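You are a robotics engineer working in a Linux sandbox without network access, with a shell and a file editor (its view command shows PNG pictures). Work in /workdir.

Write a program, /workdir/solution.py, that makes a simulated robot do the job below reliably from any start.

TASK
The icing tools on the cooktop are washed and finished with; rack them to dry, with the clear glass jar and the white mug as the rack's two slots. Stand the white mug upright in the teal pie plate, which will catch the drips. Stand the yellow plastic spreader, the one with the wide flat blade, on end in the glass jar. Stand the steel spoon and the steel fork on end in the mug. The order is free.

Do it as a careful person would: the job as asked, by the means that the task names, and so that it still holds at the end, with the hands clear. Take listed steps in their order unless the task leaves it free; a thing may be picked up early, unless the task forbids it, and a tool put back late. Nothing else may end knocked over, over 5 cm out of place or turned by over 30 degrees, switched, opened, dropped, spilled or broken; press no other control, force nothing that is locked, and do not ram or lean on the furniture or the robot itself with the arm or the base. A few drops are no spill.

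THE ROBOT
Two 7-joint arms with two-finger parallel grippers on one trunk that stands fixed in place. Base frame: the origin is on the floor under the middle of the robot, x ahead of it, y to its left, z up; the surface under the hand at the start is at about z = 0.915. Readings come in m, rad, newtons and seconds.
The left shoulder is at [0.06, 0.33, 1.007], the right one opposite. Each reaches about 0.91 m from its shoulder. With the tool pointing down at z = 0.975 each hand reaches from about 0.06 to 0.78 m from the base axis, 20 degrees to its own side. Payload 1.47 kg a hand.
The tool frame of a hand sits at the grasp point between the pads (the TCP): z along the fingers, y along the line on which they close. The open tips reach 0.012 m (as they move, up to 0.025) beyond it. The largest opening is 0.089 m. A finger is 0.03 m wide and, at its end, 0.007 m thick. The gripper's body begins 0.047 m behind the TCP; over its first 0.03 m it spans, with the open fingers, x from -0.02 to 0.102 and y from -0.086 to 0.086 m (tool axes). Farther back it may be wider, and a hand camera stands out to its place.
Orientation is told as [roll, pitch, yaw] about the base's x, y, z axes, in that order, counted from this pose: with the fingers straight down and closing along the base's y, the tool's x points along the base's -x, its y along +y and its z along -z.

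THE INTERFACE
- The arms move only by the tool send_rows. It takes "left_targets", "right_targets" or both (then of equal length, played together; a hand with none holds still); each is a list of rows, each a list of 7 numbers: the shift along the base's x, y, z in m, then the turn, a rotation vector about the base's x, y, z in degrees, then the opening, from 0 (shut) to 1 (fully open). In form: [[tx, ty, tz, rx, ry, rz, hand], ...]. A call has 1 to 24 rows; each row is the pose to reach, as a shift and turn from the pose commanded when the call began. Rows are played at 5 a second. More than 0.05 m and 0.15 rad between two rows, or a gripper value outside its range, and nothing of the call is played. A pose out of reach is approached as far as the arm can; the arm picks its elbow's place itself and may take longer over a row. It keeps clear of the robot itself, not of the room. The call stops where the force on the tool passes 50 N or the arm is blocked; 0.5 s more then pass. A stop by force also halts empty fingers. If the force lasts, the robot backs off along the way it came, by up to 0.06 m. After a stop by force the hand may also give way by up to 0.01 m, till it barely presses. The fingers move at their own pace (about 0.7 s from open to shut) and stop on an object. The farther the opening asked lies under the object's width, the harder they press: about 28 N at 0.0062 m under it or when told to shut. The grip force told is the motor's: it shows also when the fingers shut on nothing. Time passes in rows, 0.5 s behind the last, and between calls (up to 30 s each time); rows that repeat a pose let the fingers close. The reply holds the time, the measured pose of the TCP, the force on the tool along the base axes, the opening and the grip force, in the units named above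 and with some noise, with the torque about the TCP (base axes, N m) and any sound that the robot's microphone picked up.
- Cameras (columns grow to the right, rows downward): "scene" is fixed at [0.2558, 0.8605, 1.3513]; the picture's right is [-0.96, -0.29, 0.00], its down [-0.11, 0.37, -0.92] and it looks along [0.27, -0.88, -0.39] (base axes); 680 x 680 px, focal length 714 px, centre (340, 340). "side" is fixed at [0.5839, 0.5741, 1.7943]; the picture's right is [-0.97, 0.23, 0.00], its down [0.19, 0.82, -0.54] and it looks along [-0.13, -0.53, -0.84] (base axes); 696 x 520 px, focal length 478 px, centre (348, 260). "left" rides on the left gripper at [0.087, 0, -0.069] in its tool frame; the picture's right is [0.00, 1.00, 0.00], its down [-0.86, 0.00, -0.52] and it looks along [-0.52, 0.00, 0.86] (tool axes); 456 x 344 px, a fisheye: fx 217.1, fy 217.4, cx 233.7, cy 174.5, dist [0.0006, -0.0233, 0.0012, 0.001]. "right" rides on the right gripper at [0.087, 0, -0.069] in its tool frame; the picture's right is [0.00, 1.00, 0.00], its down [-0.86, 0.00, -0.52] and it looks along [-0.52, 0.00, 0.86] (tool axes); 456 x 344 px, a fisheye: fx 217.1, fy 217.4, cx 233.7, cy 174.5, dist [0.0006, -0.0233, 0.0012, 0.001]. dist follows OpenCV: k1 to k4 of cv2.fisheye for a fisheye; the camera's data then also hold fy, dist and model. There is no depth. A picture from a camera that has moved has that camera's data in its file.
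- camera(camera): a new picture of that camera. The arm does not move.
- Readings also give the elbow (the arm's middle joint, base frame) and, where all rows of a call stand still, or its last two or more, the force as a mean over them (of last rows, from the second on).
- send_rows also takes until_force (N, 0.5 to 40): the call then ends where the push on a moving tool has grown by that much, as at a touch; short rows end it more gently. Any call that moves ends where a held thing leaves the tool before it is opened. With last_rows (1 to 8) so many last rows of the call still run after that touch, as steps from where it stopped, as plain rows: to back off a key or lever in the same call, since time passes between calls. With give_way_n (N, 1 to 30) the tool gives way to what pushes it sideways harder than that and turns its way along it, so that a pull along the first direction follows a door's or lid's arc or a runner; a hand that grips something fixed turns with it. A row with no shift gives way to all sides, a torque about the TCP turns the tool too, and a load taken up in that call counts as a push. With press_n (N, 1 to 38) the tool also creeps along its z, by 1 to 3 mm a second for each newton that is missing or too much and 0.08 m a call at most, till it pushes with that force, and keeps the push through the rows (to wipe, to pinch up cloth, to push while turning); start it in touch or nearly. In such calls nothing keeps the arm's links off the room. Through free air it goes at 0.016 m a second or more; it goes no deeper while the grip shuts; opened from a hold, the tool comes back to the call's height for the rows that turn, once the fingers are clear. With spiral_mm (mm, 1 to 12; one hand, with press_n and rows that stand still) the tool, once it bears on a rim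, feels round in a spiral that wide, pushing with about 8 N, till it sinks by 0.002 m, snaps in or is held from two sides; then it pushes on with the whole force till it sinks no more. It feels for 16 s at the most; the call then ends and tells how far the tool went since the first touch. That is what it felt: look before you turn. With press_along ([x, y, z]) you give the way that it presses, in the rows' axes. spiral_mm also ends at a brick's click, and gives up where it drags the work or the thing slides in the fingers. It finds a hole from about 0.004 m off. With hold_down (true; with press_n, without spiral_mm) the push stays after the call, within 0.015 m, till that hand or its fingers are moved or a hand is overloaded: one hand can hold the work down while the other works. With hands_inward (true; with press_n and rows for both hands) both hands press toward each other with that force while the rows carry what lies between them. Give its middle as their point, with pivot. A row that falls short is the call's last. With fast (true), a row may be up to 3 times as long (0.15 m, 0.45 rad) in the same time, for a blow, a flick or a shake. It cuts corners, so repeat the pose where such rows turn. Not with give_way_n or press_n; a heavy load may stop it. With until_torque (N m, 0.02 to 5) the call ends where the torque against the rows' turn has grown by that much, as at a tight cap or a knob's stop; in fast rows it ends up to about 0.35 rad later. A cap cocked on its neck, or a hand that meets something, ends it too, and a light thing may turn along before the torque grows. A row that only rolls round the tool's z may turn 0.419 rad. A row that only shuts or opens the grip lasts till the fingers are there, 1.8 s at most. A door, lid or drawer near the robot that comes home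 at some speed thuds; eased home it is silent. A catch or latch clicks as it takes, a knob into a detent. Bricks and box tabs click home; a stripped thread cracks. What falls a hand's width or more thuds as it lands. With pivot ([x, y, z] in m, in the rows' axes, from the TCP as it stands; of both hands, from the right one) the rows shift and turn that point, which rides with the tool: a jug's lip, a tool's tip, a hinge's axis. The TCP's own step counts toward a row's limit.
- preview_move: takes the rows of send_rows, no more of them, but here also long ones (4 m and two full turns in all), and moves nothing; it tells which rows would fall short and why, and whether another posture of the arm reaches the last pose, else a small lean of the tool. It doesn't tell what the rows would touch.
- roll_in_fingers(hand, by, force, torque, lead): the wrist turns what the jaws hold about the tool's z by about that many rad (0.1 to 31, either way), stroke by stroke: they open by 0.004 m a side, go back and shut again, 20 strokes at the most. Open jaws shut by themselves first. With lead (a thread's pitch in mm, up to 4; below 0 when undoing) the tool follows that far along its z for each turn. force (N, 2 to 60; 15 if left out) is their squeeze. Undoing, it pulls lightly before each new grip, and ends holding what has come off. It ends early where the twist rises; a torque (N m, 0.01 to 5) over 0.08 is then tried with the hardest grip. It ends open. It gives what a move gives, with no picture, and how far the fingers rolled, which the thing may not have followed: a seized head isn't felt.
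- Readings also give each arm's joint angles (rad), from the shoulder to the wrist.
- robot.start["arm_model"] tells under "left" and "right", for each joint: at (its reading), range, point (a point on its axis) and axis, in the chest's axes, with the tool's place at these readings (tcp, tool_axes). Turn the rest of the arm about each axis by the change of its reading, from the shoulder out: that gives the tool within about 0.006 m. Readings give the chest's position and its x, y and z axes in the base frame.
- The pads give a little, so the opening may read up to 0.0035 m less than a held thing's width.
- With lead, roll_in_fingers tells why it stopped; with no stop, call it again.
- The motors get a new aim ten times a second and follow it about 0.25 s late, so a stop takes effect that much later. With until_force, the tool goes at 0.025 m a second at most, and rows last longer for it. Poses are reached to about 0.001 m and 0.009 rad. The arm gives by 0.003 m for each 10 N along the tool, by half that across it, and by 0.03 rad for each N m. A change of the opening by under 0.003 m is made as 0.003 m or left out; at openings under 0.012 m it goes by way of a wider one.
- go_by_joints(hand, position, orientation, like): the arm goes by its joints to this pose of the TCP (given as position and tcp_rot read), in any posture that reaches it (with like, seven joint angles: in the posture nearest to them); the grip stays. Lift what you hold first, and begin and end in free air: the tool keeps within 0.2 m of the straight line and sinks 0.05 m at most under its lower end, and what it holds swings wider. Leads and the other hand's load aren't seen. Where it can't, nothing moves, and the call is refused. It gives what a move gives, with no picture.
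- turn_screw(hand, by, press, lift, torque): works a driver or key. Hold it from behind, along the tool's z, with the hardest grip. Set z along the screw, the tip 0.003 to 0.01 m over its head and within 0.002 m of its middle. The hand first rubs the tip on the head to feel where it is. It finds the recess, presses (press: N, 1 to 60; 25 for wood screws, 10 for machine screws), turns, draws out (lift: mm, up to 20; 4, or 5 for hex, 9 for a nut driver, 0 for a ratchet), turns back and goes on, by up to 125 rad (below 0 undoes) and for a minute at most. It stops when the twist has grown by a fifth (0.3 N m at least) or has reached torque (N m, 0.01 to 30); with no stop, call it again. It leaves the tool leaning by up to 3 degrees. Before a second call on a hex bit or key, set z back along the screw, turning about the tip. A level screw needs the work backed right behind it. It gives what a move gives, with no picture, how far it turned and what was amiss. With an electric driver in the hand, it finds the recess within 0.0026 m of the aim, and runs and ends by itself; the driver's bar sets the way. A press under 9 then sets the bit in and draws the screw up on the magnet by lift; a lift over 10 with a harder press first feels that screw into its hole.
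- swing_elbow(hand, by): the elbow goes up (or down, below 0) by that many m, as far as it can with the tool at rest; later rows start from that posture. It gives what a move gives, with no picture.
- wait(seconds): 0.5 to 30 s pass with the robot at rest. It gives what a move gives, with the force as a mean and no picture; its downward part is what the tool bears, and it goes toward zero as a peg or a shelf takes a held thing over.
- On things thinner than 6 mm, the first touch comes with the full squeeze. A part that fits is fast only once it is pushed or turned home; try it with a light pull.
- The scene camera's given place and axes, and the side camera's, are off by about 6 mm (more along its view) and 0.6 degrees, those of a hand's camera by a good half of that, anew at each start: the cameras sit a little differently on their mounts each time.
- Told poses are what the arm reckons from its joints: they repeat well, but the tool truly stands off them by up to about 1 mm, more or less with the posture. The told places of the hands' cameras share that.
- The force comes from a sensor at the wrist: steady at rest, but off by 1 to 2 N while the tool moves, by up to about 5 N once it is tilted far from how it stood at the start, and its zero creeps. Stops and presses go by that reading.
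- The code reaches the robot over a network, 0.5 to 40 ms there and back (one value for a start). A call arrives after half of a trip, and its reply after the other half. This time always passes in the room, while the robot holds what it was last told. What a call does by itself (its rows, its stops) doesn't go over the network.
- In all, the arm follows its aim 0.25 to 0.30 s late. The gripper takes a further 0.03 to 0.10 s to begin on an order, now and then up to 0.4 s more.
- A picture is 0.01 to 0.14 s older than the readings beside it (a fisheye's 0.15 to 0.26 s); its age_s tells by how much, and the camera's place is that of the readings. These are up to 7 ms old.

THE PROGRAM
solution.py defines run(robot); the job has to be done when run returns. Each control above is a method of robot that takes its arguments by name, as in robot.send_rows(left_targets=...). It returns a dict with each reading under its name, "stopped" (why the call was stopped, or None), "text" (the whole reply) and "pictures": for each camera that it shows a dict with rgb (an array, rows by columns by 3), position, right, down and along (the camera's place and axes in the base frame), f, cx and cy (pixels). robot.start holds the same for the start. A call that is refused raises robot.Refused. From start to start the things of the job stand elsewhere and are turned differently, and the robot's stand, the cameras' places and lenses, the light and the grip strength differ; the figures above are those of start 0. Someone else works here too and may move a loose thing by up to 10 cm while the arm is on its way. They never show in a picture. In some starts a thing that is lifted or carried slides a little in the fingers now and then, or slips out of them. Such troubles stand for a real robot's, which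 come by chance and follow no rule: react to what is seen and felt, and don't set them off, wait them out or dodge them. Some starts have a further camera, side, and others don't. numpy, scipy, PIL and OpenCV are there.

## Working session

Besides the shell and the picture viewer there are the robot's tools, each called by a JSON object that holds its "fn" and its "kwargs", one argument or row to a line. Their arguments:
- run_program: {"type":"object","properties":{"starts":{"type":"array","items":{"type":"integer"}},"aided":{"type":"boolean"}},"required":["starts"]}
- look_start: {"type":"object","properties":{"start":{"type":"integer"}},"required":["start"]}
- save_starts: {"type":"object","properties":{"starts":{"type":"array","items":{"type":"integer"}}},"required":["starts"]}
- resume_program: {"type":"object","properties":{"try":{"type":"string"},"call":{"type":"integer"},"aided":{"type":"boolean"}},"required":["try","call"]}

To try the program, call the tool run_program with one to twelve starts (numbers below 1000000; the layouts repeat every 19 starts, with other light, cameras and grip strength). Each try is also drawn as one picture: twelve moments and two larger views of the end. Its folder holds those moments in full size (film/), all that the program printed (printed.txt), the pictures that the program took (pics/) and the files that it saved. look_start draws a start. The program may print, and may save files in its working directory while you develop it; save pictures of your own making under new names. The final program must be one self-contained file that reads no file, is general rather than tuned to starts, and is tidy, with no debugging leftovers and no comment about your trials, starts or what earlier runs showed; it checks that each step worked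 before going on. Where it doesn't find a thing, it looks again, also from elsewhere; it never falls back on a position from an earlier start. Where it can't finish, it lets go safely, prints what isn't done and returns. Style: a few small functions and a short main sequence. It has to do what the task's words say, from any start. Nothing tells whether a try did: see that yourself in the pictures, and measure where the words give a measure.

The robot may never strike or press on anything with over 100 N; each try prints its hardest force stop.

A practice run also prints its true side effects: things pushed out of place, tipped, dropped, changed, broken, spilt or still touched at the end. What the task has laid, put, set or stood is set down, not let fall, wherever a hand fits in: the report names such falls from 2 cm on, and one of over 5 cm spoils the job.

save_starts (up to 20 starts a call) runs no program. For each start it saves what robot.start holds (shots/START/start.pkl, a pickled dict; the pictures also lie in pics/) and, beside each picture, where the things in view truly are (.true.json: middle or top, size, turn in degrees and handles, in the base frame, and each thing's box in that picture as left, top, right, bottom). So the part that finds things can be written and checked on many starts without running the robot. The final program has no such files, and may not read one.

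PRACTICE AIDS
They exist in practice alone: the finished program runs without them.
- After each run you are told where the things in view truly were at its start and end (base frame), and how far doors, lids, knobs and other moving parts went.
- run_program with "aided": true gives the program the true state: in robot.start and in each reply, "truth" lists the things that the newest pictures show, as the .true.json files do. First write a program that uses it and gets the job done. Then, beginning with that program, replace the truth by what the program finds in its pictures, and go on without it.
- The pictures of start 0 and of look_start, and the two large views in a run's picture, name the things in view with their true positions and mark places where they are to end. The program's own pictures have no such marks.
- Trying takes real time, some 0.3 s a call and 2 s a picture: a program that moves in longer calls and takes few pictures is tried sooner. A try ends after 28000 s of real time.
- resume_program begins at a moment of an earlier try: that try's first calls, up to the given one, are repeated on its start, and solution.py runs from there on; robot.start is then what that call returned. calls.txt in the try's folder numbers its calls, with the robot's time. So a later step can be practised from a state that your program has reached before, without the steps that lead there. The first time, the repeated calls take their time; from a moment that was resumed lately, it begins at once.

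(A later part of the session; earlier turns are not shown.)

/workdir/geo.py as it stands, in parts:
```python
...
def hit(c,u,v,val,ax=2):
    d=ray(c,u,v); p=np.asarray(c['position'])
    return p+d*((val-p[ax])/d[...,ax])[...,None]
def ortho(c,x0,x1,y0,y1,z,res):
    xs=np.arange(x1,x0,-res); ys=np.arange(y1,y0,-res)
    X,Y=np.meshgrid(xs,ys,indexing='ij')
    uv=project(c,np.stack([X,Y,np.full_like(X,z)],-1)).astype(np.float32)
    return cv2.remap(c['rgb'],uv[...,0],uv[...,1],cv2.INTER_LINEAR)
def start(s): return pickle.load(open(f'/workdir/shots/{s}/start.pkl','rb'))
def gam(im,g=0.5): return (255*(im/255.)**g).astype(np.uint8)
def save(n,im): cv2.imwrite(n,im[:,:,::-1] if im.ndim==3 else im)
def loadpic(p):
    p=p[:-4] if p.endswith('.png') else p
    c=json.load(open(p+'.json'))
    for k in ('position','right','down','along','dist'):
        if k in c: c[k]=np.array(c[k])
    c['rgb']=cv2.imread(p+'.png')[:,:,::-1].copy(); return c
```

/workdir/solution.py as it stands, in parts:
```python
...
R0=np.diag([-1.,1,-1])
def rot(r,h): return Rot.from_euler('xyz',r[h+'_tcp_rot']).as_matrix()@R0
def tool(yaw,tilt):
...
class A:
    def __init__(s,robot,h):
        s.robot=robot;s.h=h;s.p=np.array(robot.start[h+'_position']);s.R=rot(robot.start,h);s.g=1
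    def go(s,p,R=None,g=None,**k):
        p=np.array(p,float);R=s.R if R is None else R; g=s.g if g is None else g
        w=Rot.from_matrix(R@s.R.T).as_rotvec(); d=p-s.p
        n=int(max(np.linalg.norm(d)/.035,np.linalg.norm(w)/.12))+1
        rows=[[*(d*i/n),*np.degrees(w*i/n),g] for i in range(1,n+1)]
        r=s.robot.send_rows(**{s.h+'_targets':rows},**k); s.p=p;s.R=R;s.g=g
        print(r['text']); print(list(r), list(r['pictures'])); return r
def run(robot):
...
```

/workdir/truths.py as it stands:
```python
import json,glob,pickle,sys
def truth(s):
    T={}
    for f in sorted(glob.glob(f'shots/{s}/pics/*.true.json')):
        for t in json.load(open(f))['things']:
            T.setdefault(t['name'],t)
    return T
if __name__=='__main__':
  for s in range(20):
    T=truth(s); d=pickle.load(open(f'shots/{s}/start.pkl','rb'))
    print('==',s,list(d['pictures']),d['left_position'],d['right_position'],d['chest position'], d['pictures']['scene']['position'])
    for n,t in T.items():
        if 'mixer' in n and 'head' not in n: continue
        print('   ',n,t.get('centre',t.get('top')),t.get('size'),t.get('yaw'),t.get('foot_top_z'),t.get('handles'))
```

View /workdir/viz/o.jpg

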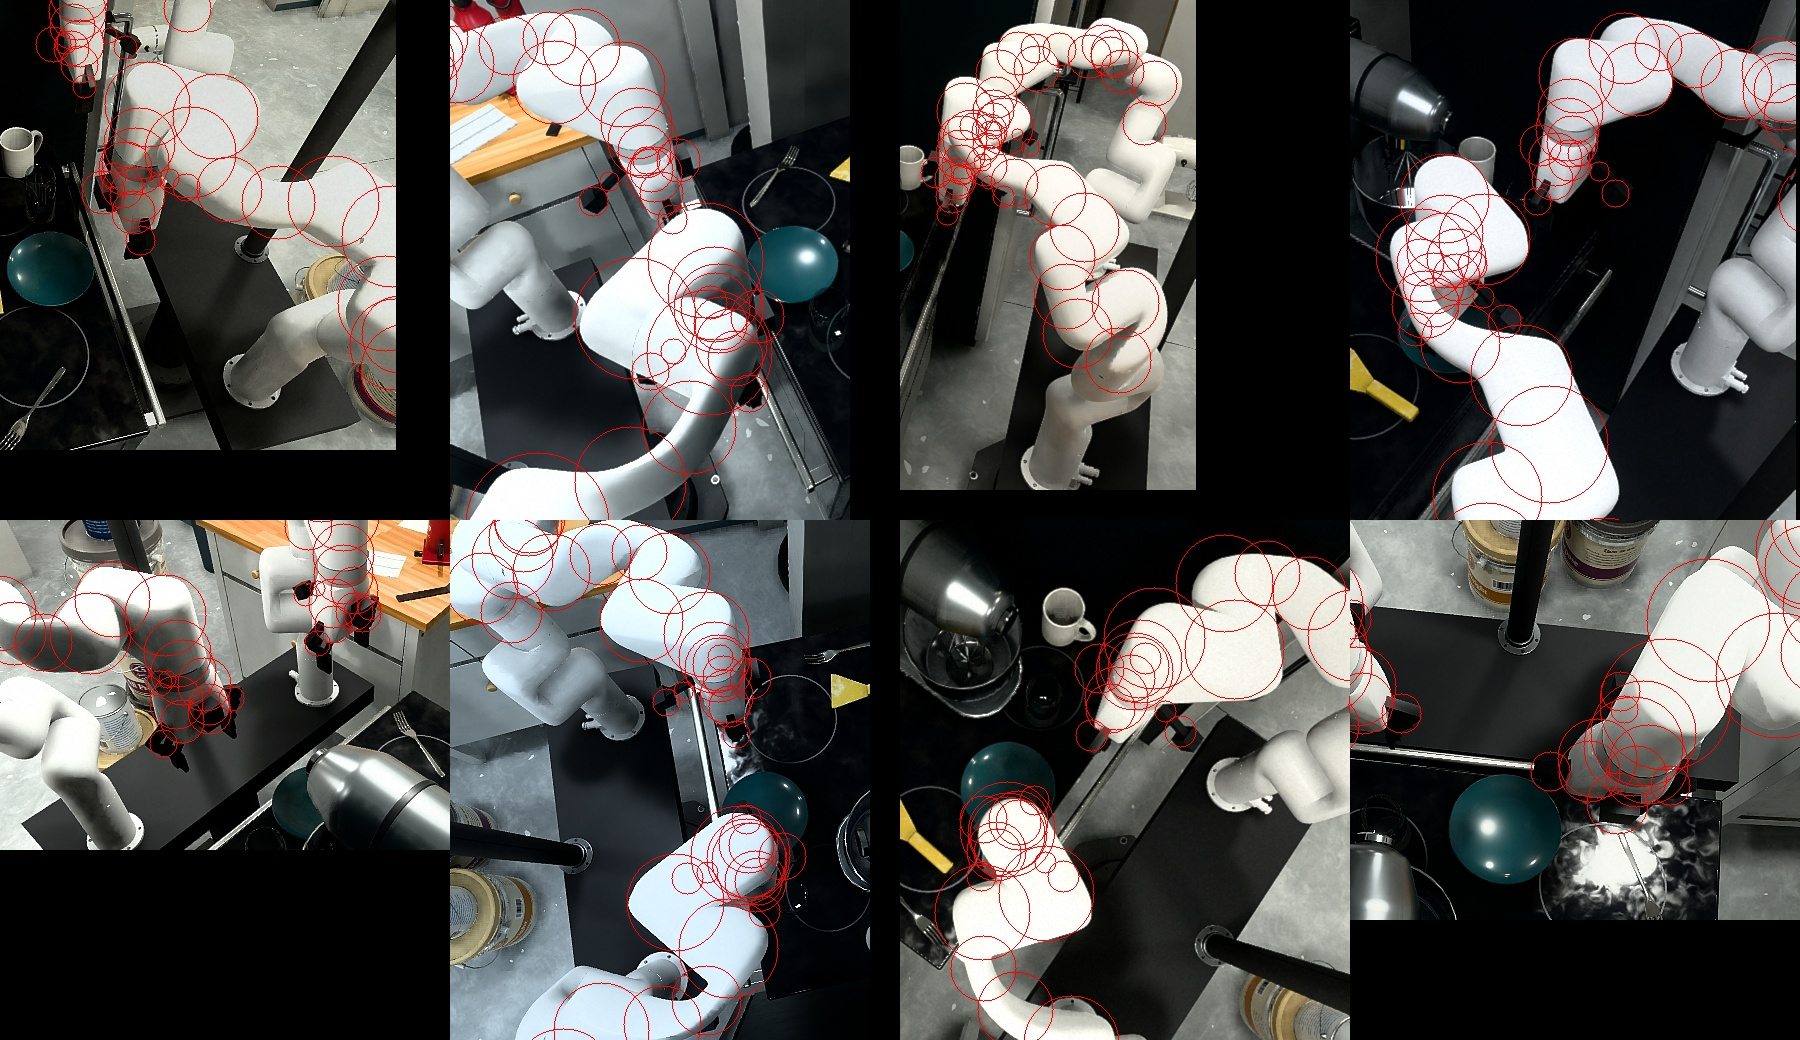

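```bash
cd /workdir; mkdir -p src; cat > src/a_kin.py <<'E'
import cv2
import numpy as np
from scipy import ndimage
from scipy.optimize import least_squares, minimize
from scipy.spatial.transform import Rotation

# ---------------------------------------------------------------- the arms

UP = np.array([0.0, 0.0, 1.0])
TOOL_DOWN = np.diag([-1.0, 1.0, -1.0])
SHOULDER = {"left": np.array([0.06, 0.33, 1.007]), "right": np.array([0.06, -0.33, 1.007])}
MIRROR = {"left": -1.0, "right": 1.0}
# From each joint to the next, and from the last one to the TCP, with all joints at zero.
LINKS = np.array([[0, 0, 0], [0, 0, 0], [0.0525, 0, 0.293], [-0.0775, 0, 0.3425],
                  [0, 0, 0], [-0.076, 0, 0.097], [0, 0, 0.1498]])
JOINT_LOW = np.array([-3.05, -2.02, -3.05, -0.05, -3.05, -1.65, -3.05])
JOINT_HIGH = np.array([3.05, 2.05, 3.05, 3.15, 3.05, 3.10, 3.05])
# Balls that cover the links: joint, place from that joint (y outward), radius.
ARM_BALLS = np.array([
    [1, 0, 0, 0, .09], [2, 0, 0, .11, .07], [2, 0, 0, .2, .055], [3, 0, -.025, 0, .057],
    [3, 0, .092, 0, .057], [3, -.042, .085, .047, .05], [3, -.077, .07, .092, .05],
    [3, -.077, 0, .117, .055], [3, -.077, 0, .187, .05], [4, 0, .045, -.105, .04],
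    [4, 0, .065, -.055, .035], [4, 0, .05, 0, .05], [5, 0, -.02, 0, .05],
    [5, -.076, 0, 0, .054], [5, -.076, 0, .065, .048]])


def unit(v):
    return v / np.linalg.norm(v, axis=-1, keepdims=True)


def heading(angle):
    return np.stack([np.cos(angle), np.sin(angle), np.zeros_like(angle)], -1)


def apply(rot, v):
    return np.einsum("...ij,...j->...i", rot, v)


def chain(side, q):
    """Axes and places of the seven joints and of the tool, for postures q (n, 7)."""
    rot, place = np.tile(np.eye(3), (len(q), 1, 1)), np.tile(SHOULDER[side], (len(q), 1))
    rots, places = [], []
    for j in range(7):
        a, b = (2, 0) if j % 2 else (0, 1)
        angle = q[:, j, None] * (1 if j % 2 else MIRROR[side])
        c, s, old, rot = np.cos(angle), np.sin(angle), rot, rot.copy()
        rot[..., a], rot[..., b] = c * old[..., a] + s * old[..., b], c * old[..., b] - s * old[..., a]
        rots.append(rot)
        places.append(place)
        place = place + rot @ LINKS[j]
    return np.stack(rots + [rot * [-1, -1, 1]], 1), np.stack(places + [place], 1)


def solve_joints(side, pos, rot, q, steps=40):
    """Postures nearest to q that reach the tool poses, and whether each does."""
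    for _ in range(steps):
        rots, places = chain(side, q)
        turn = Rotation.from_matrix(rot @ rots[:, 7].swapaxes(1, 2)).as_rotvec()
        error = np.concatenate([pos - places[:, 7], 0.3 * turn], 1)
        axes = np.stack([rots[:, j, :, 1] if j % 2 else MIRROR[side] * rots[:, j, :, 2] for j in range(7)], 1)
        jac = np.concatenate([np.cross(axes, places[:, 7:] - places[:, :7]), 0.3 * axes], 2)
        step = (jac @ np.linalg.solve(jac.swapaxes(1, 2) @ jac + 2e-4 * np.eye(6), error[..., None]))[..., 0]
        q = q + step / np.maximum(1, np.abs(step).max(1, keepdims=True) / 0.4)
        q[:, ::2] = (q[:, ::2] + np.pi) % (2 * np.pi) - np.pi
    inside = ((q > JOINT_LOW + 0.08) & (q < JOINT_HIGH - 0.08)).all(1) & (q[:, 3] > 0.42)
    return q, inside & (np.linalg.norm(error, axis=1) < 5e-4)
E
cat > t.py <<'E'
exec(open('src/a_kin.py').read())
import re,time
np.set_printoptions(precision=3,suppress=True,linewidth=150)
txt=open('runs/002_start0/printed.txt').read()
for h,q0 in (('left',[1.424,-0.48,-0.604,1.782,-0.271,1.759,-2.318]),('right',[1.096,-0.351,-0.4,1.635,-0.138,1.824,-2.459])):
    Q=np.array([q0]+[eval(x) for x in re.findall(h+r'_joint angles: (\[.*\])',txt)])
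    R,P=chain(h,Q)
    for i in range(len(Q)-1):
        if np.abs(Q[i+1]-Q[i]).max()<.01: continue
        q=Q[i:i+1].copy(); w=Rotation.from_matrix(R[i+1,7]@R[i,7].T).as_rotvec()
        for t in np.linspace(0,1,21)[1:]:
            q,ok=solve_joints(h,P[i,7]*(1-t)+P[i+1,7]*t,Rotation.from_rotvec(w*t).as_matrix()@R[i,7],q,4)
        print(h,P[i+1,7],q[0]-Q[i+1],'elbow err',chain(h,q)[1][0,3]-P[i+1,3])
    if h=='right':
        q=Q[-1:];R,P=chain(h,q);j=ARM_BALLS[:,0].astype(int)
        B=P[0,j]+apply(R[0,j],ARM_BALLS[:,1:4]*[1,-1,1]); print(np.c_[B-[.665,-.1,0],B[:,1]+.1-ARM_BALLS[:,4]][3:8])
t=time.time(); q=np.random.uniform(-1,1,(2000,7)); solve_joints('left',np.array([.5,.2,1]),TOOL_DOWN,q); print(time.time()-t)
E
python3 t.py
```

```text
left [0.62  0.201 1.119] [ 0.187  0.109 -0.388 -0.015  0.222  0.056  6.175] elbow err [ 0.002 -0.028 -0.012]
left [0.68  0.101 1.019] [ 0.011  0.005 -0.033 -0.002  0.025  0.004 -0.008] elbow err [-0.    -0.001 -0.001]
left [0.66  0.199 1.   ] [-0.006 -0.004  0.011  0.001 -0.008 -0.002  0.004] elbow err [-0.     0.001  0.001]
left [0.71  0.308 1.001] [-0.002 -0.001  0.005  0.    -0.004 -0.001  0.001] elbow err [-0.  0.  0.]
left [0.556 0.33  1.   ] [ 0.01   0.001 -0.011 -0.     0.002  0.    -0.001] elbow err [ 0. -0. -0.]
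left [0.451 0.33  1.1  ] [-0.035  0.011  0.024  0.001  0.014 -0.004 -0.014] elbow err [-0.001 -0.005  0.001]
right [ 0.45  -0.11   1.151] [ 0.014 -0.001 -0.013 -0.    -0.001  0.     0.001] elbow err [ 0. -0. -0.]
right [ 0.45 -0.11  1.1 ] [ 0.011 -0.001 -0.01  -0.    -0.001  0.     0.001] elbow err [ 0. -0. -0.]
right [ 0.488 -0.133  1.118] [-0.002 -0.     0.003  0.    -0.001 -0.     0.001] elbow err [ 0. -0.  0.]
right [ 0.458 -0.243  1.099] [ 0.015 -0.003 -0.012 -0.    -0.005  0.001  0.004] elbow err [ 0.001 -0.001 -0.   ]
[[-0.623 -0.264  1.303 -0.321]
 [-0.582 -0.371  1.284 -0.428]
 [-0.535 -0.353  1.322 -0.403]
 [-0.493 -0.326  1.354 -0.376]
 [-0.495 -0.253  1.364 -0.308]]
0.20339035987854004
```

```bash
cd /workdir; python3 -c "
from geo import *
print(hit(start(0)['pictures']['side'],551,248,.74),hit(start(17)['pictures']['side'],128,336,.74),hit(start(3)['pictures']['scene'],400,118,.74))"
cat > src/b_move.py <<'E'


# ---------------------------------------------------------------- the room

TOP = 0.915


def block(low, high, pad=0.0):
    """An obstacle: middle, half sizes, radius of its upright edges, padding all round."""
    low, high = np.array(low, float), np.array(high, float)
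    return [*(low + high) / 2, *(high - low) / 2, 0.0, pad]


def column(xy, radius, bottom, top):
    return [xy[0], xy[1], (bottom + top) / 2, 0, 0, (top - bottom) / 2, radius, 0.0]


# The fixed things around the cooktop, from the axis of the mixer's bowl.
KITCHEN = np.array([
    block([-.31, -.24, 0], [.37, .52, TOP]),            # range
    block([-.39, -.24, 0], [0, .52, .87]),              # oven handle
    block([.27, -.24, 0], [.40, .52, 1.18]),            # backguard and knobs
    block([.37, -1, 0], [1, 1, 3]),                     # wall
    block([-.05, .61, 0], [1, 1, 3]),                   # pillar
    block([-.505, -1.2, 0], [.4, -.40, 2]),             # fridge
    block([-.556, -.43, 0], [-.5, -.397, 2]),           # fridge handles
    [.055, 0, .93, .075, 0, .017, .09, 0],              # mixer foot
    column([0, 0], .085, TOP, 1.0),                     # mixer bowl
    column([0, 0], .104, 1.0, 1.11),
    column([.17, 0], .045, TOP, 1.2),                   # mixer post
    block([-.025, 0, 1.258], [.15, 0, 1.258], .07),     # mixer head
    block([-.09, -.01, 1.25], [0, .01, 1.27], .018),
    block([.095, 0, 1.25], [.115, .08, 1.27], .012),    # speed dial
    column([0, 0], .035, 1.1, 1.2)])                    # whisk
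ROBOT_STAND = np.array([column([-.03, 0], .04, 0, 3), block([-.2, -.5, 0], [.2, .5, .75])])


def gaps(balls, radii, shapes):
    """The least gap between any ball and any shape, for each set of balls (n, m, 3)."""
    least = np.full(len(balls), np.inf)
    for shape in shapes:
        out = np.abs(balls - shape[:3]) - shape[3:6]
        flat = np.hypot(out[..., 0].clip(0), out[..., 1].clip(0)) - shape[6]
        gap = np.hypot(flat.clip(0), out[..., 2].clip(0)) + np.maximum(flat, out[..., 2]).clip(None, 0)
        least = np.minimum(least, (gap - shape[7] - radii).min(1))
    return least


def hand_balls(width):
    """Balls in the tool frame that cover the gripper, its camera and, last, its two fingers."""
    body = [[0, 0, -.155, .046], [-.04, 0, -.098, .031], [.092, 0, -.074, .022], [.06, 0, -.103, .018]]
    pairs = [[0, .018, -.115, .04], [0, .022, -.075, .032], [0, .04 + width * .3, -.052, .02]]
    fingers = [[0, .01 + width / 2, -.02, .016], [0, .004 + width / 2, .008, .015]]
    return np.array(body + [[x, s * y, z, r] for x, y, z, r in pairs + fingers for s in (1, -1)])


# ---------------------------------------------------------------- moving

FULL_WIDTH = 0.089


class Trouble(Exception):
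    """A step did not work as planned."""


class Arm:
    """One arm: its commanded pose, what it holds, and moves that keep it off the room."""

    def __init__(self, robot, side, room):
        self.robot, self.side, self.room = robot, side, room
        self.width, self.load = FULL_WIDTH, np.zeros((0, 4))
        self.rng = np.random.default_rng(0)
        self.read(robot.start, settled=False)

    def read(self, reply, settled):
        self.q = np.array(reply[self.side + "_joint angles"])
        self.gap = reply[self.side + "_finger_gap"]
        self.force = np.array(reply[self.side + "_contact_force"])
        self.at = np.array(reply[self.side + "_position"])
        self.axes = Rotation.from_euler("xyz", reply[self.side + "_tcp_rot"]).as_matrix() @ TOOL_DOWN
        if not settled:
            self.pos, self.rot = self.at, self.axes

    def balls(self, q, width=None, load=None):
        """Places (n, m, 3) and radii of the balls that cover arm, hand and load."""
        rots, places = chain(self.side, q)
        joints = ARM_BALLS[:, 0].astype(int)
        tool = np.vstack([hand_balls(self.gap if width is None else width), self.load if load is None else load])
        links = places[:, joints] + apply(rots[:, joints], ARM_BALLS[:, 1:4] * [1, -MIRROR[self.side], 1])
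        hand = places[:, 7:] + tool[:, :3] @ rots[:, 7].swapaxes(1, 2)
        return np.concatenate([links, hand], 1), np.concatenate([ARM_BALLS[:, 4], tool[:, 3]])

    def clearance(self, q, width=None, load=None, skip=()):
        """How far the postures keep from everything; fingers and load may touch the things in skip."""
        balls, radii = self.balls(q, width, load)
        body = len(ARM_BALLS) + len(hand_balls(0)) - 4
        own = [[*balls_of, 0, 0, 0, 0, r] for balls_of, r in [(SHOULDER[self.side] - k * UP, .07) for k in (0, .1)]]
        least = np.minimum(gaps(balls, radii, self.room.shapes(self.side, skip)),
                           gaps(balls[:, 9:], radii[9:], np.array(own)))
        return np.minimum(least, gaps(balls[:, :body], radii[:body], self.room.only(skip)))

    def clear_between(self, a, b, margins):
        """Whether the straight ways by joints from postures a to b (n, 7) keep their margins."""
        clear = np.ones(len(a), bool)
        steps = int(np.abs(b - a).max() / 0.05) + 2
        for part in np.array_split(self.rng.permutation(np.linspace(0, 1, steps)), 6):
            if clear.any() and len(part):
                q = (a[clear, None] + (b - a)[clear, None] * part[:, None]).reshape(-1, 7)
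                clear[clear] = (self.clearance(q) >= margins(q)).reshape(-1, len(part)).all(1)
        return clear

    def route(self, goal):
        """Postures that lead from here to the goal, by up to two turning points."""
        ends = np.array([self.q, goal])
        tight = self.clearance(ends) - 0.002

        def margins(q):
            away = np.linalg.norm(q[:, None] - ends, axis=2)
            return (tight + 0.04 * away).min(1).clip(None, 0.025)

        if self.clear_between(ends[:1], ends[1:], margins)[0]:
            return [goal]
        for spread in (0.25, 0.45, 0.7):
            share = self.rng.uniform(-0.2, 1.2, (500, 1)).clip(0, 1)
            via = self.q + share * (goal - self.q) + self.rng.normal(0, spread, (500, 7))
            via = via.clip(JOINT_LOW + 0.1, JOINT_HIGH - 0.1)
            via = via[(self.clearance(via) > 0.03) & (via[:, 3] > 0.45)]
            first, last = (via[self.clear_between(np.tile(end, (len(via), 1)), via, margins)] for end in ends)
            if not len(first) or not len(last):
                continue
            i, j = np.indices((len(first), len(last))).reshape(2, -1)
            a, b = first[i], last[j]
            best = np.argsort(self.length(ends[:1], a) + self.length(a, b) + self.length(b, ends[1:]))[:400]
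            good = best[self.clear_between(a[best], b[best], margins)]
            if len(good):
                return [a[good[0]], b[good[0]], goal]
        return None

    @staticmethod
    def length(a, b):
        return np.linalg.norm((a - b) * [1.2, 1.5, 1, 1.2, 0.7, 0.7, 0.4], axis=-1)

    def go(self, goal):
        """Travel by joints to a posture."""
        way = self.route(goal)
        if way is None:
            raise Trouble("no clear way")
        for corner in way:
            pieces = int(np.ceil((np.abs(corner - self.q).max() - 0.01) / 0.9))
            for q in np.linspace(self.q, corner, pieces + 1)[1:]:
                rots, places = chain(self.side, q[None])
                pos, rot = places[0, 7], rots[0, 7]
                angles = Rotation.from_matrix(rot @ TOOL_DOWN).as_euler("xyz")
                try:
                    reply = self.robot.go_by_joints(hand=self.side, position=pos.tolist(),
                                                    orientation=angles.tolist(), like=q.tolist())
                except self.robot.Refused as refusal:
                    raise Trouble(str(refusal))
                self.pos, self.rot = pos, rot
                self.read(reply, settled=not reply["stopped"])
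                log("go", self.side, reply, np.abs(self.q - q).max())
                if reply["stopped"]:
                    raise Trouble(reply["stopped"])

    def line(self, pos=None, rot=None, width=None, step=0.02, hold=0, **stops):
        """Move straight; tells why the move was stopped, if it was."""
        pos, rot = self.pos if pos is None else pos, self.rot if rot is None else rot
        self.width = self.width if width is None else width
        shift, turn = pos - self.pos, Rotation.from_matrix(rot @ self.rot.T).as_rotvec()
        count = int(min(24 - hold, max(np.linalg.norm(shift) / step, np.linalg.norm(turn) / 0.1) + 1))
        shares = np.minimum(np.arange(1, count + hold + 1) / count, 1)
        rows = [[*(s * shift), *np.degrees(s * turn), self.width / FULL_WIDTH] for s in shares]
        reply = self.robot.send_rows(**{self.side + "_targets": rows}, **stops)
        self.pos, self.rot = pos, rot
        self.read(reply, settled=not reply["stopped"])
        log("line", self.side, reply)
        return reply["stopped"]

    def look(self):
        return self.robot.camera(camera=self.side)["pictures"][self.side]

    def postures(self, pos, rot, tries=6):
        """Postures that reach the poses (n, 3) and (n, 3, 3), and which pose each is for."""
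        which = np.repeat(np.arange(len(pos)), tries)
        toward = pos[which] - SHOULDER[self.side]
        swivel = self.rng.normal(0, 0.6, len(which))
        seeds = np.tile([0, 0.3, 0, 1.4, 0, 1.2, 0], (len(which), 1)).astype(float)
        seeds[:, 0] = MIRROR[self.side] * np.arctan2(toward[:, 1], toward[:, 0]) - swivel
        seeds[:, 2] = swivel
        seeds[:, 4:] += self.rng.normal(0, [0.8, 0.3, 2.0], (len(which), 3))
        seeds[::tries] = self.q
        q, ok = solve_joints(self.side, pos[which], rot[which], seeds)
        return q[ok], which[ok]

    def slide(self, q, shift, steps=4, **how):
        """Where straight moves from the postures q end, and their least clearance on the way."""
        rots, places = chain(self.side, q)
        least = self.clearance(q, **how)
        for share in np.linspace(0, 1, steps + 1)[1:]:
            q, ok = solve_joints(self.side, places[:, 7] + share * shift, rots[:, 7], q, 6)
            least = np.where(ok, np.minimum(least, self.clearance(q, **how)), -1)
        return q, least


class Room:
    """What the arms have to keep off: the kitchen, the loose things and each other."""

    def __init__(self, origin):
        self.origin = np.array([*origin, 0.0])
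        kitchen = KITCHEN + np.r_[self.origin, np.zeros(5)]
        self.things = {"top": kitchen[:1]}
        self.fixed = np.vstack([kitchen[1:], ROBOT_STAND])
        self.arms = {}

    def only(self, names):
        return [shape for name in names for shape in self.things.get(name, [])]

    def shapes(self, side, skip):
        other = self.arms["left" if side == "right" else "right"]
        balls, radii = other.balls(other.q[None])
        arm = np.c_[balls[0], np.zeros((len(radii), 4)), radii + 0.015]
        return np.vstack([self.fixed, arm, *self.only(set(self.things) - set(skip))])
E
cat > src/z_log.py <<'E'


def log(kind, side, reply, *more):
    std = ("time", "left_", "right_", "chest", "left joints allow", "right joints allow")
    extra = [l for l in reply["text"].split("\n") if not l.startswith(std)]
    print(f"  [{reply['time']:.1f}] {kind} {side}", reply[side + "_position"], "F", reply[side + "_contact_force"], "T", reply[side + "_torque"],
          "gap", reply[side + "_finger_gap"], reply[side + "_finger_force"], *[round(float(m), 3) for m in more], reply["stopped"] or "", extra or "")
E
cat > src/x_common.py <<'E'


def tool_axes(yaw, tilt, roll=0.0):
    yaw, tilt, roll = np.broadcast_arrays(np.atleast_1d(yaw), tilt, roll)
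    return Rotation.from_euler("ZXY", np.stack([yaw, roll, -tilt], -1)).as_matrix() @ TOOL_DOWN

def T(reply_or_start):
    return {t['name']: t for t in reply_or_start['truth']}

def setup(robot):
    t = T(robot.start)
    b = t['mixing bowl']['centre'][:2] if 'mixing bowl' in t else [0.815, -0.1]
    room = Room(b)
    L, R = Arm(robot, 'left', room), Arm(robot, 'right', room)
    room.arms = {'left': L, 'right': R}
    room.things['jar'] = [column(t['glass jar']['centre'], .035, TOP, 1.05)]
    room.things['mug'] = [column(t['mug']['centre'], .06, TOP, 1.01)]
    room.things['plate'] = [column(t['pie plate']['centre'], .092, TOP, .945)]
    return t, room, L, R

def goto(arm, pos, rot, shift=None, **how):
    pos = np.array(pos, float).reshape(-1, 3); rot = np.array(rot).reshape(-1, 3, 3)
    q, w = arm.postures(pos, rot, 60)
    c = arm.clearance(q)
    if shift is not None:
        c = np.minimum(c, arm.slide(q, np.array(shift), **how)[1])
    cost = arm.length(q, arm.q) - 60 * c.clip(None, .03)
    i = cost.argmin(); print('goto', pos[w[i]], len(q), 'clear', c[i].round(3), q[i].round(2))
    if c[i] < 0.003: raise Trouble('tight')
    arm.go(q[i])
E
cat > src/e1.py <<'E'


def run(robot):
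    t, room, L, R = setup(robot)
    rad = np.radians
    # finger reach against opening
    goto(L, [.55, .2, 1.0], tool_axes(0.3, 0))
    for w in (0.089, 0.07, 0.05, 0.03, 0.015, 0.0):
        L.line(width=w, hold=2); L.line(np.array([.55, .2, .95])); L.line(np.array([.55, .2, .90]), until_force=3); L.line(np.array([.55, .2, .96]))
    L.line(width=0.03)
    for tilt in (20, 45):
        L.line(np.array([.55, .2, .96]), tool_axes(0.3+np.pi*0, rad(-tilt))[0]); L.line(np.array([.55, .2, .90]), until_force=3); L.line(np.array([.55, .2, .96]))
    L.line(np.array([.55, .2, 1.02]))
    # low views
    for name, side in (('plastic spreader', -1), ('spoon', 1), ('fork', 1)):
        c, yaw = np.array(t[name]['centre']), rad(t[name]['yaw'])
        a = yaw + np.pi / 2 * (1 if name != 'fork' else -1)
        rot = tool_axes(a, rad(30))[0]
        p = c - 0.03 * heading(a); p[2] = TOP + 0.055
        try:
            goto(L, p + [0, 0, .05], rot, [0, 0, -.05], skip=['top']); L.line(p); L.look(); L.line(p + [0, 0, .06])
        except Trouble as e: print(e)
E
cat src/a_kin.py src/b_move.py src/z_log.py src/x_common.py src/e1.py > solution.py
```

```text
[-0.11129853 -0.00277898  0.74      ] [-0.09907996  0.0036031   0.74      ] [-0.09282632  0.00528036  0.74      ]
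```

{"fn": "run_program", "kwargs": {
  "starts": [0],
  "aided": true
}}

```text
start 0: the program ran to its end; ended at 59 s after 51 calls; force stops 0; side effects: none; picture: runs/003_start0/film.png
truly, at the start (base frame, m): mug middle [0.451, -0.273, 0.962], turned -153.0 degrees; pie plate middle [0.46, 0.055, 0.93], turned -90.0 degrees; plastic spreader middle [0.663, 0.081, 0.923], turned 177.0 degrees; cream jar top [0.445, -0.109, 0.919], turned -170.0 degrees; spoon middle [0.699, 0.312, 0.924], turned -99.0 degrees; mug range top [0.467, -0.265, 0.922], turned -153.0 degrees; fork middle [0.556, 0.33, 0.926], turned 41.0 degrees; glass jar middle [0.445, -0.109, 0.982], turned -170.0 degrees; silver mixer whisk middle [0.665, -0.1, 1.076], turned to -0.0 degrees (shut 0.0, open 360.0); mixing bowl middle [0.665, -0.1, 1.026], turned -90.0 degrees; silver mixer head middle [0.73, -0.1, 1.258], turned to -0.0 degrees (shut 0.0, open 50.0); silver mixer speed dial middle [0.77, -0.025, 1.26], turned to 0.0 degrees (shut 0.0, open 120.0)
truly, at the end (base frame, m): mug middle [0.451, -0.273, 0.962], turned -153.0 degrees; pie plate middle [0.46, 0.055, 0.93], turned -90.0 degrees; plastic spreader middle [0.663, 0.081, 0.923], turned 177.0 degrees; cream jar top [0.445, -0.109, 0.919], turned -170.0 degrees; spoon middle [0.699, 0.312, 0.924], turned -99.0 degrees; fork middle [0.556, 0.33, 0.926], turned 41.0 degrees; glass jar middle [0.445, -0.109, 0.982], turned -170.0 degrees; silver mixer whisk middle [0.665, -0.1, 1.076], turned to -0.0 degrees (shut 0.0, open 360.0); mixing bowl middle [0.665, -0.1, 1.026], turned -90.0 degrees; silver mixer head middle [0.73, -0.1, 1.258], turned to -0.0 degrees (shut 0.0, open 50.0);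 back left burner knob middle [0.959, 0.345, 1.095], turned to 0.0 degrees (shut 0.0, open 270.0); silver mixer speed dial middle [0.77, -0.025, 1.26], turned to 0.0 degrees (shut 0.0, open 120.0); front left burner knob middle [0.959, 0.25, 1.095], turned to 0.0 degrees (shut 0.0, open 270.0)
truly, parts that move: silver mixer whisk turns from 0 (shut) to 360 (open) degrees: -0 at the start, -0 to -0 on the way, -0 at the end; silver mixer head turns from 0 (shut) to 50 (open) degrees: -0 at the start, -0 to -0 on the way, -0 at the end; silver mixer speed dial turns from 0 (shut) to 120 (open) degrees: 0 at the start, 0 to 0 on the way, 0 at the end; front left burner knob turns from 0 (shut) to 270 (open) degrees: 0 at the start, 0 to 0 on the way, 0 at the end; back left burner knob turns from 0 (shut) to 270 (open) degrees: 0 at the start, 0 to 0 on the way, 0 at the end; oven door turns from 0 (shut) to 88 (open) degrees: -0 at the start, -0 to -0 on the way, -0 at the end; oven dial turns from 0 (shut) to 280 (open) degrees: 0 at the start, 0 to 0 on the way, 0 at the end
.03, -0.02] gap 0.0301 0.0  
  [36.2] line left [0.5496, 0.2006, 0.9437] F [-0.1, 0.1, 0.7] T [0.01, 0.02, -0.01] gap 0.0301 0.5 stopped in row 2 (left hand): the force on the tool changed by as much as was asked; the commanded pose now lies on the row's line, as far along as the tool got ["stopped in row 2 (left hand): the force on the tool changed by as much as was asked; the commanded pose now lies on the row's line, as far along as the tool got"]
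  [36.9] line left [0.5508, 0.2002, 0.9592] F [0.1, 0.0, -0.1] T [0.0, 0.02, -0.03] gap 0.0301 0.1  
  [38.3] line left [0.5511, 0.2004, 1.0195] F [0.0, 0.3, -0.4] T [-0.03, 0.01, 0.0] gap 0.0301 0.1  
goto [0.66457008 0.11095889 1.02      ] 57 clear 0.051 [ 0.51  0.57 -0.51  1.25  0.8   1.43  1.45]
  [40.0] go left [0.5769, 0.1718, 1.013] F [0.1, 0.1, 0.0] T [-0.01, 0.0, -0.01] gap 0.0301 0.0 0.069  
  [41.6] go left [0.6022, 0.146, 1.01] F [0.0, -0.2, 0.0] T [0.03, -0.01, -0.02] gap 0.0301 0.1 0.006  
  [43.3] go left [0.6248, 0.1277, 1.0108] F [0.1, 0.1, -0.1] T [-0.02, 0.02, -0.02] gap 0.0301 0.1 0.016  
  [45.0] go left [0.6469, 0.1158, 1.0147] F [-0.1, 0.0, -0.1] T [0.0, -0.02, -0.01] gap 0.0301 0.0 0.045  
  [46.6] go left [0.6642, 0.11, 1.0203] F [-0.4, 0.0, 0.0] T [0.0, -0.04, 0.01] gap 0.0301 0.3 0.019  
  [47.7] line left [0.6642, 0.11, 0.9702] F [0.0, 0.1, 0.4] T [0.03, -0.01, -0.01] gap 0.0301 0.0  
  [48.9] line left [0.6646, 0.1108, 1.0294] F [0.1, 0.1, -0.3] T [-0.03, 0.0, -0.02] gap 0.0301 0.1  
goto [0.66936935 0.31669303 1.02      ] 50 clear 0.051 [ 0.57  0.13 -0.58  1.96  0.27  0.57  2.8 ]
  [50.4] go left [0.685, 0.23, 1.0196] F [0.3, 0.2, 0.1] T [-0.01, 0.04, -0.02] gap 0.0301 0.0 0.005  
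  [51.9] go left [0.669, 0.3163, 1.0202] F [-0.2, -0.3, 0.2] T [0.05, 0.0, 0.02] gap 0.0301 0.0 0.009  
  [53.1] line left [0.6691, 0.3174, 0.97] F [0.1, 0.1, 0.2] T [0.01, 0.03, 0.0] gap 0.0301 0.0  
  [54.2] line left [0.6689, 0.3169, 1.03] F [0.1, 0.3, -0.3] T [-0.03, -0.01, -0.02] gap 0.0301 0.1  
goto [0.53631823 0.35264129 1.02      ] 60 clear 0.054 [ 0.46 -0.24 -0.64  2.22  0.4   0.88  1.89]
  [55.5] go left [0.603, 0.3466, 1.025] F [0.2, 0.2, 0.1] T [-0.01, 0.03, -0.01] gap 0.0301 0.0 0.018  
  [57.0] go left [0.5356, 0.3529, 1.0197] F [0.4, -0.2, 0.3] T [0.05, 0.06, -0.02] gap 0.0301 0.1 0.018  
  [58.1] line left [0.5364, 0.353, 0.9701] F [0.4, 0.0, 0.3] T [0.04, 0.07, -0.04] gap 0.0301 0.0  
  [59.2] line left [0.5363, 0.3523, 1.0302] F [0.0, 0.0, -0.1] T [0.01, -0.01, -0.01] gap 0.0301 0.0
```

```bash
cd /workdir; cat > src/z_log.py <<'E'


import builtins
def print(*a, **k):
    with open("log.txt", "a") as f: builtins.print(*a, file=f)

def log(kind, side, reply, *more):
    std = ("time", "left_", "right_", "chest", "left joints allow", "right joints allow", "stopped in", "truth")
    extra = [l[:150] for l in reply["text"].split("\n") if not l.startswith(std)]
    print(f"  [{reply['time']:.1f}] {kind} {side[0]}", reply[side + "_position"], "F", reply[side + "_contact_force"],
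          "gap", reply[side + "_finger_gap"], reply[side + "_finger_force"], *[round(float(m), 3) for m in more], (reply["stopped"] or "")[:90].replace("the force on the tool changed by as much as was asked","TOUCH"), extra or "")
E
sed -i 's/column(\[-.03, 0\], .04, 0, 3)/column([-.1, 0], .04, 0, 3)/' src/b_move.py
grep "as much" runs/003_start0/printed.txt | cut -c1-110; grep " go " runs/003_start0/printed.txt | head -3; python3 -c "
from geo import *; import glob
ims=[gam(loadpic(n)['rgb'][60:260],.65) for n in sorted(glob.glob('runs/003_start0/pics/*_left.png'))[1:]]
ims=[cv2.resize(i,None,fx=2.4,fy=2.4,interpolation=cv2.INTER_CUBIC) for i in ims]
save('viz/o.jpg',np.vstack(ims))
"
```

```text
  [5.6] line left [0.55, 0.1996, 0.9274] F [0.0, -0.2, 0.8] T [0.07, 0.01, -0.01] gap 0.0888 0.0 stopped in ro
  [10.2] line left [0.55, 0.2, 0.9337] F [-0.1, 0.1, 0.5] T [0.03, -0.01, -0.01] gap 0.0701 0.3 stopped in row
  [14.6] line left [0.55, 0.2005, 0.938] F [-0.1, 0.2, 1.0] T [0.0, 0.03, 0.02] gap 0.0499 0.4 stopped in row 
  [18.9] line left [0.5497, 0.1995, 0.9401] F [0.0, 0.4, 1.0] T [0.01, 0.03, -0.01] gap 0.0301 0.1 stopped in 
  [23.1] line left [0.5504, 0.2007, 0.9404] F [0.0, 0.2, 0.7] T [0.0, 0.03, 0.01] gap 0.0147 0.0 stopped in ro
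  [27.2] line left [0.5492, 0.1993, 0.9394] F [0.0, 0.1, 0.8] T [0.02, 0.05, -0.01] gap 0.0 22.8 stopped in ro
  [32.3] line left [0.5506, 0.1998, 0.9438] F [-0.2, 0.3, 0.8] T [0.0, 0.01, -0.02] gap 0.0301 0.0 stopped in 
  [36.2] line left [0.5496, 0.2006, 0.9437] F [-0.1, 0.1, 0.7] T [0.01, 0.02, -0.01] gap 0.0301 0.5 stopped in
  [1.5] go left [0.5501, 0.2002, 0.9998] F [0.2, -0.1, -0.1] T [0.01, 0.01, 0.0] gap 0.0888 0.1 0.037  
  [40.0] go left [0.5769, 0.1718, 1.013] F [0.1, 0.1, 0.0] T [-0.01, 0.0, -0.01] gap 0.0301 0.0 0.069  
  [41.6] go left [0.6022, 0.146, 1.01] F [0.0, -0.2, 0.0] T [0.03, -0.01, -0.02] gap 0.0301 0.1 0.006  
```

View /workdir/viz/o.jpg

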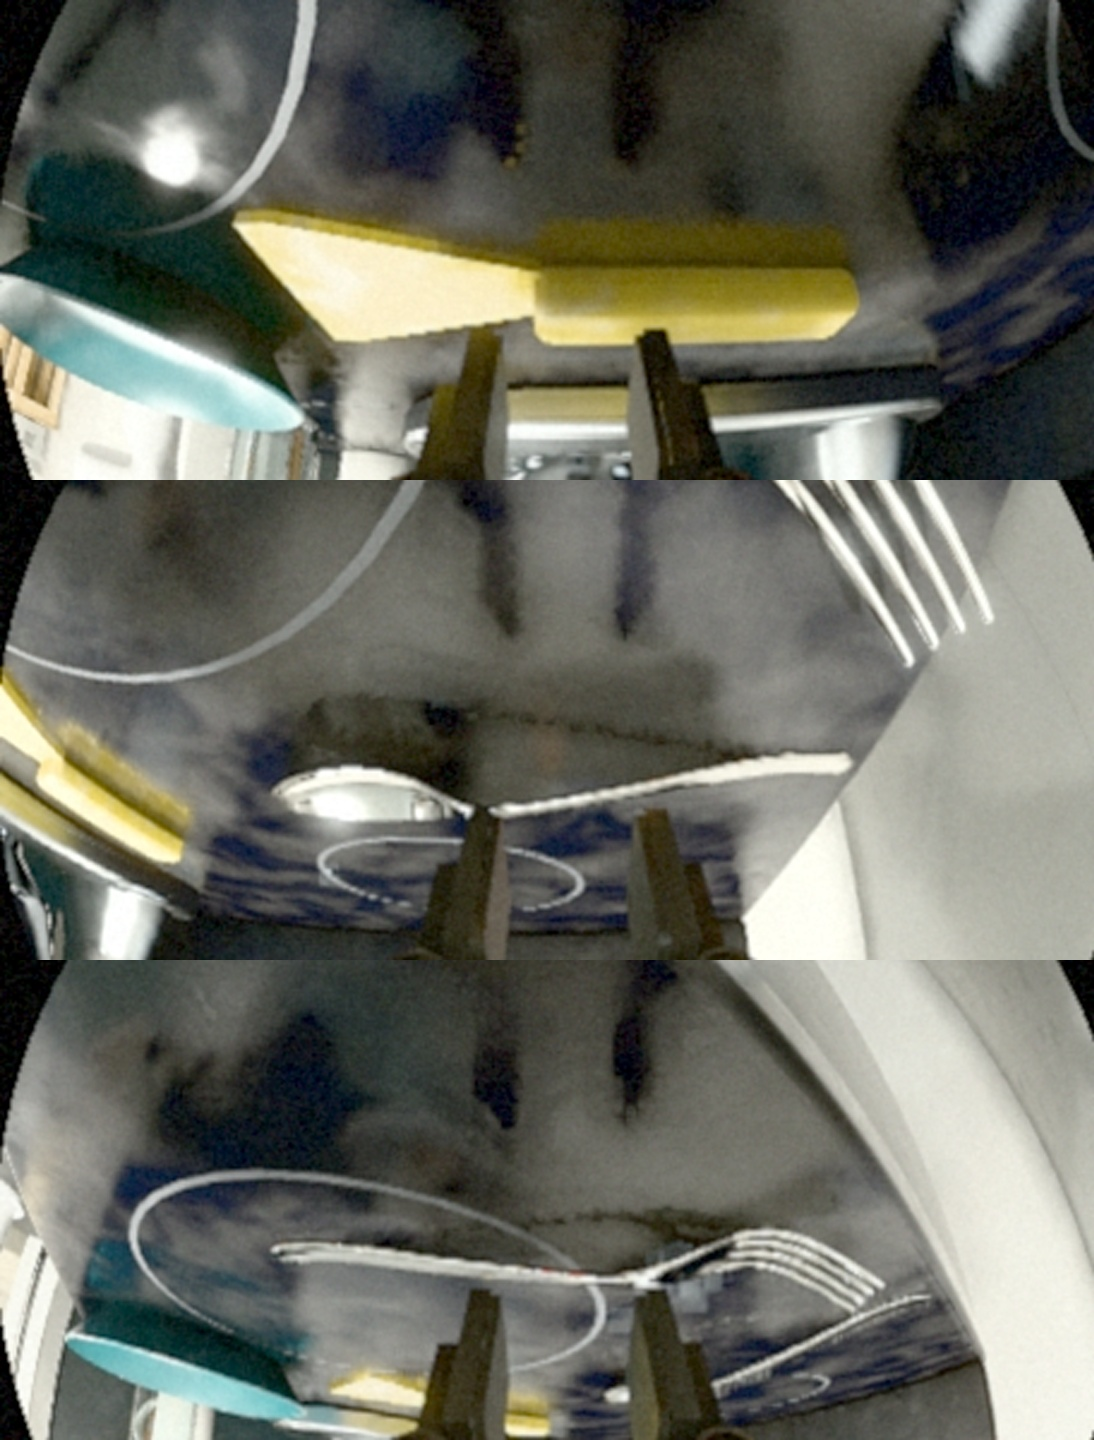

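```bash
cd /workdir; cat >> truths.py <<'E'
def origin(s):
    import numpy as np
    T=truth(s%19); return np.array(T['mixing bowl']['centre'][:2] if 'mixing bowl' in T else [0.815,-0.1])
E
cat > t.py <<'E'
from geo import *
from truths import *
from scipy.optimize import minimize
from scipy import ndimage
res=.001;acc=[]
for s in range(20):
    b=origin(s)
    for cam in ('left','right'):
        c=start(s)['pictures'][cam]
        g=cv2.cvtColor(c['rgb'],cv2.COLOR_RGB2GRAY); g=np.sqrt(g/255.).astype(np.float32); th=cv2.morphologyEx(g,cv2.MORPH_TOPHAT,np.ones((5,5)))
        c=dict(c,rgb=th); acc.append(ortho(c,b[0]-.35,b[0]+.35,b[1]-.3,b[1]+.55,.915,res)[:700,:850].clip(0,.1))
m=np.mean(acc,0)
a=np.linspace(0,6.283,200)
for p in ((-.137,.325,.102),(.162,.322,.074),(-.137,-.05,.088)):
    f=lambda p:-ndimage.map_coordinates(m,[(.35-p[0]-p[2]*np.cos(a))/res,(.55-p[1]-p[2]*np.sin(a))/res],order=1).mean()
    r=minimize(f,p,method='Nelder-Mead',options=dict(initial_simplex=np.array(p)+np.vstack([np.zeros(3),.004*np.eye(3)]))); print(r.x.round(4),r.fun)
E
python3 t.py
cat > src/c_see.py <<'E'


# ---------------------------------------------------------------- seeing

# The burner rings that the mixer does not hide: middle (from the bowl's axis) and radius.
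RINGS = np.array([[-0.137, 0.328, 0.102], [0.161, 0.328, 0.074], [-0.137, -0.047, 0.088]])


def project(view, points):
    """Pixel (column, row) of each point in a picture."""
    offset = points - view["position"]
    x, y, z = offset @ view["right"], offset @ view["down"], offset @ view["along"]
    if view.get("model") == "fisheye":
        side = np.hypot(x, y) + 1e-9
        angle = np.arctan2(side, z)
        scale = angle * np.polyval([*view["dist"][::-1], 1], angle ** 2) / side
    else:
        scale = 1 / z.clip(1e-3)
    return np.stack([view["cx"] + view["f"] * x * scale, view["cy"] + view.get("fy", view["f"]) * y * scale], -1)


def sample(view, image, points, outside=0.0):
    """The values of an image made from a picture, at the points."""
    pixels = project(view, points).astype(np.float32)
    flat = pixels.reshape(-1, pixels.shape[-2], 2)
    values = cv2.remap(image, flat, None, cv2.INTER_LINEAR, borderValue=(outside,) * 4)
    return values.reshape(pixels.shape[:-1] + image.shape[2:])


def grid(low, high, step, z):
    """Points (rows along x, columns along y) on a level plane."""
    x, y = np.meshgrid(np.arange(low[0], high[0], step), np.arange(low[1], high[1], step), indexing="ij")
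    return np.stack([x, y, np.full_like(x, z)], -1)


def brightness(view):
    return np.sqrt(cv2.cvtColor(view["rgb"], cv2.COLOR_RGB2GRAY).astype(np.float32) / 255)


def circle(radius, z, count=48):
    return radius * heading(np.linspace(0, 2 * np.pi, count, endpoint=False)) + z * UP


def find_cooktop(views):
    """Where the kitchen stands, from the burner rings; None if they are not seen."""
    step = 0.002
    points = grid((0.1, -0.7), (1.3, 0.7), step, TOP)
    lines = 0
    for view in views:
        thin = cv2.morphologyEx(brightness(view), cv2.MORPH_TOPHAT, np.ones((5, 5)))
        lines = lines + sample(view, thin.clip(0, 0.08), points)
    lines = cv2.GaussianBlur(lines, (0, 0), 1) - cv2.GaussianBlur(lines, (0, 0), 5)
    stencil = np.zeros((451, 451), np.float32)
    for x, y, radius in RINGS / step:
        cv2.circle(stencil, (round(y) + 225, round(x) + 225), round(radius), 1.0)
    score = cv2.filter2D(lines, -1, stencil / stencil.sum(), borderType=cv2.BORDER_CONSTANT)
    best = np.unravel_index(score.argmax(), score.shape)
    rival = score[np.linalg.norm(points - points[best], axis=2) > 0.03].max()
    return points[best][:2], score[best], rival
E
cat > dev.py <<'E'
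import glob,sys,time
for f in sorted(glob.glob('/workdir/src/[a-d]_*.py')): exec(compile(open(f).read(),f,'exec'))
from geo import start,gam,save,loadpic,hit
from truths import truth,origin
np.set_printoptions(precision=4,suppress=True,linewidth=160)
E
python3 -c "
from dev import *
for s in range(20):
    P=start(s)['pictures']; t=time.time()
    o,a,b=find_cooktop([P['left'],P['right']]); o2,a2,b2=find_cooktop(P.values()); print(s,o-origin(s),'%.4f %.2f'%(a,a/b),o2-origin(s),'%.4f %.2f'%(a2,a2/b2),'%.2f'%(time.time()-t))
"
```

```text
[-0.1361  0.3231  0.103 ] -0.06402463465929031
[0.1606 0.3222 0.0726] -0.056089676916599274
[-0.1369 -0.0568  0.0883] -0.059497494250535965
0 [-0.001 -0.004] 0.0372 5.27 [-0.001 -0.004] 0.0499 4.98 0.23
1 [-0.003 -0.008] 0.0285 3.76 [-0.001 -0.008] 0.0304 3.34 0.21
2 [-0.001 -0.012] 0.0275 4.48 [ 0.001 -0.006] 0.0363 3.96 0.20
3 [-0.001 -0.008] 0.0410 5.98 [ 0.001 -0.006] 0.0467 5.22 0.18
4 [ 0.001 -0.008] 0.0185 2.24 [ 0.003 -0.002] 0.0276 2.06 0.18
5 [-0.001 -0.008] 0.0261 3.34 [-0.001 -0.008] 0.0447 4.58 0.18
6 [-0.001 -0.01 ] 0.0340 4.44 [-0.001 -0.006] 0.0465 5.37 0.18
7 [-0.001 -0.004] 0.0272 4.31 [-0.001 -0.004] 0.0334 3.46 0.18
8 [-0.003 -0.006] 0.0328 5.57 [-0.003 -0.006] 0.0373 4.53 0.17
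9 [ 0.001 -0.01 ] 0.0184 2.47 [ 0.001 -0.008] 0.0238 1.99 0.18
10 [-0.003 -0.01 ] 0.0288 3.77 [-0.001 -0.006] 0.0364 3.83 0.18
11 [ 0.005 -0.014] 0.0112 1.94 [-0.013  0.006] 0.0229 1.21 0.19
12 [-0.001 -0.004] 0.0234 3.48 [0.001 0.002] 0.0271 3.05 0.21
13 [-0.001 -0.008] 0.0414 6.51 [-0.001 -0.008] 0.0421 5.02 0.22
14 [-0.003 -0.002] 0.0327 4.15 [-0.003 -0.002] 0.0345 3.66 0.23
15 [0.001 0.   ] 0.0207 2.81 [0.001 0.004] 0.0379 3.83 0.21
16 [ 0.001 -0.006] 0.0375 5.15 [ 0.001 -0.006] 0.0515 5.09 0.22
17 [-0.001 -0.008] 0.0360 5.08 [-0.001 -0.006] 0.0405 5.07 0.18
18 [ 0.001 -0.008] 0.0363 5.31 [ 0.003 -0.008] 0.0481 4.78 0.21
19 [-0.003 -0.002] 0.0331 4.36 [-0.003 -0.002] 0.0479 5.21 0.20
```

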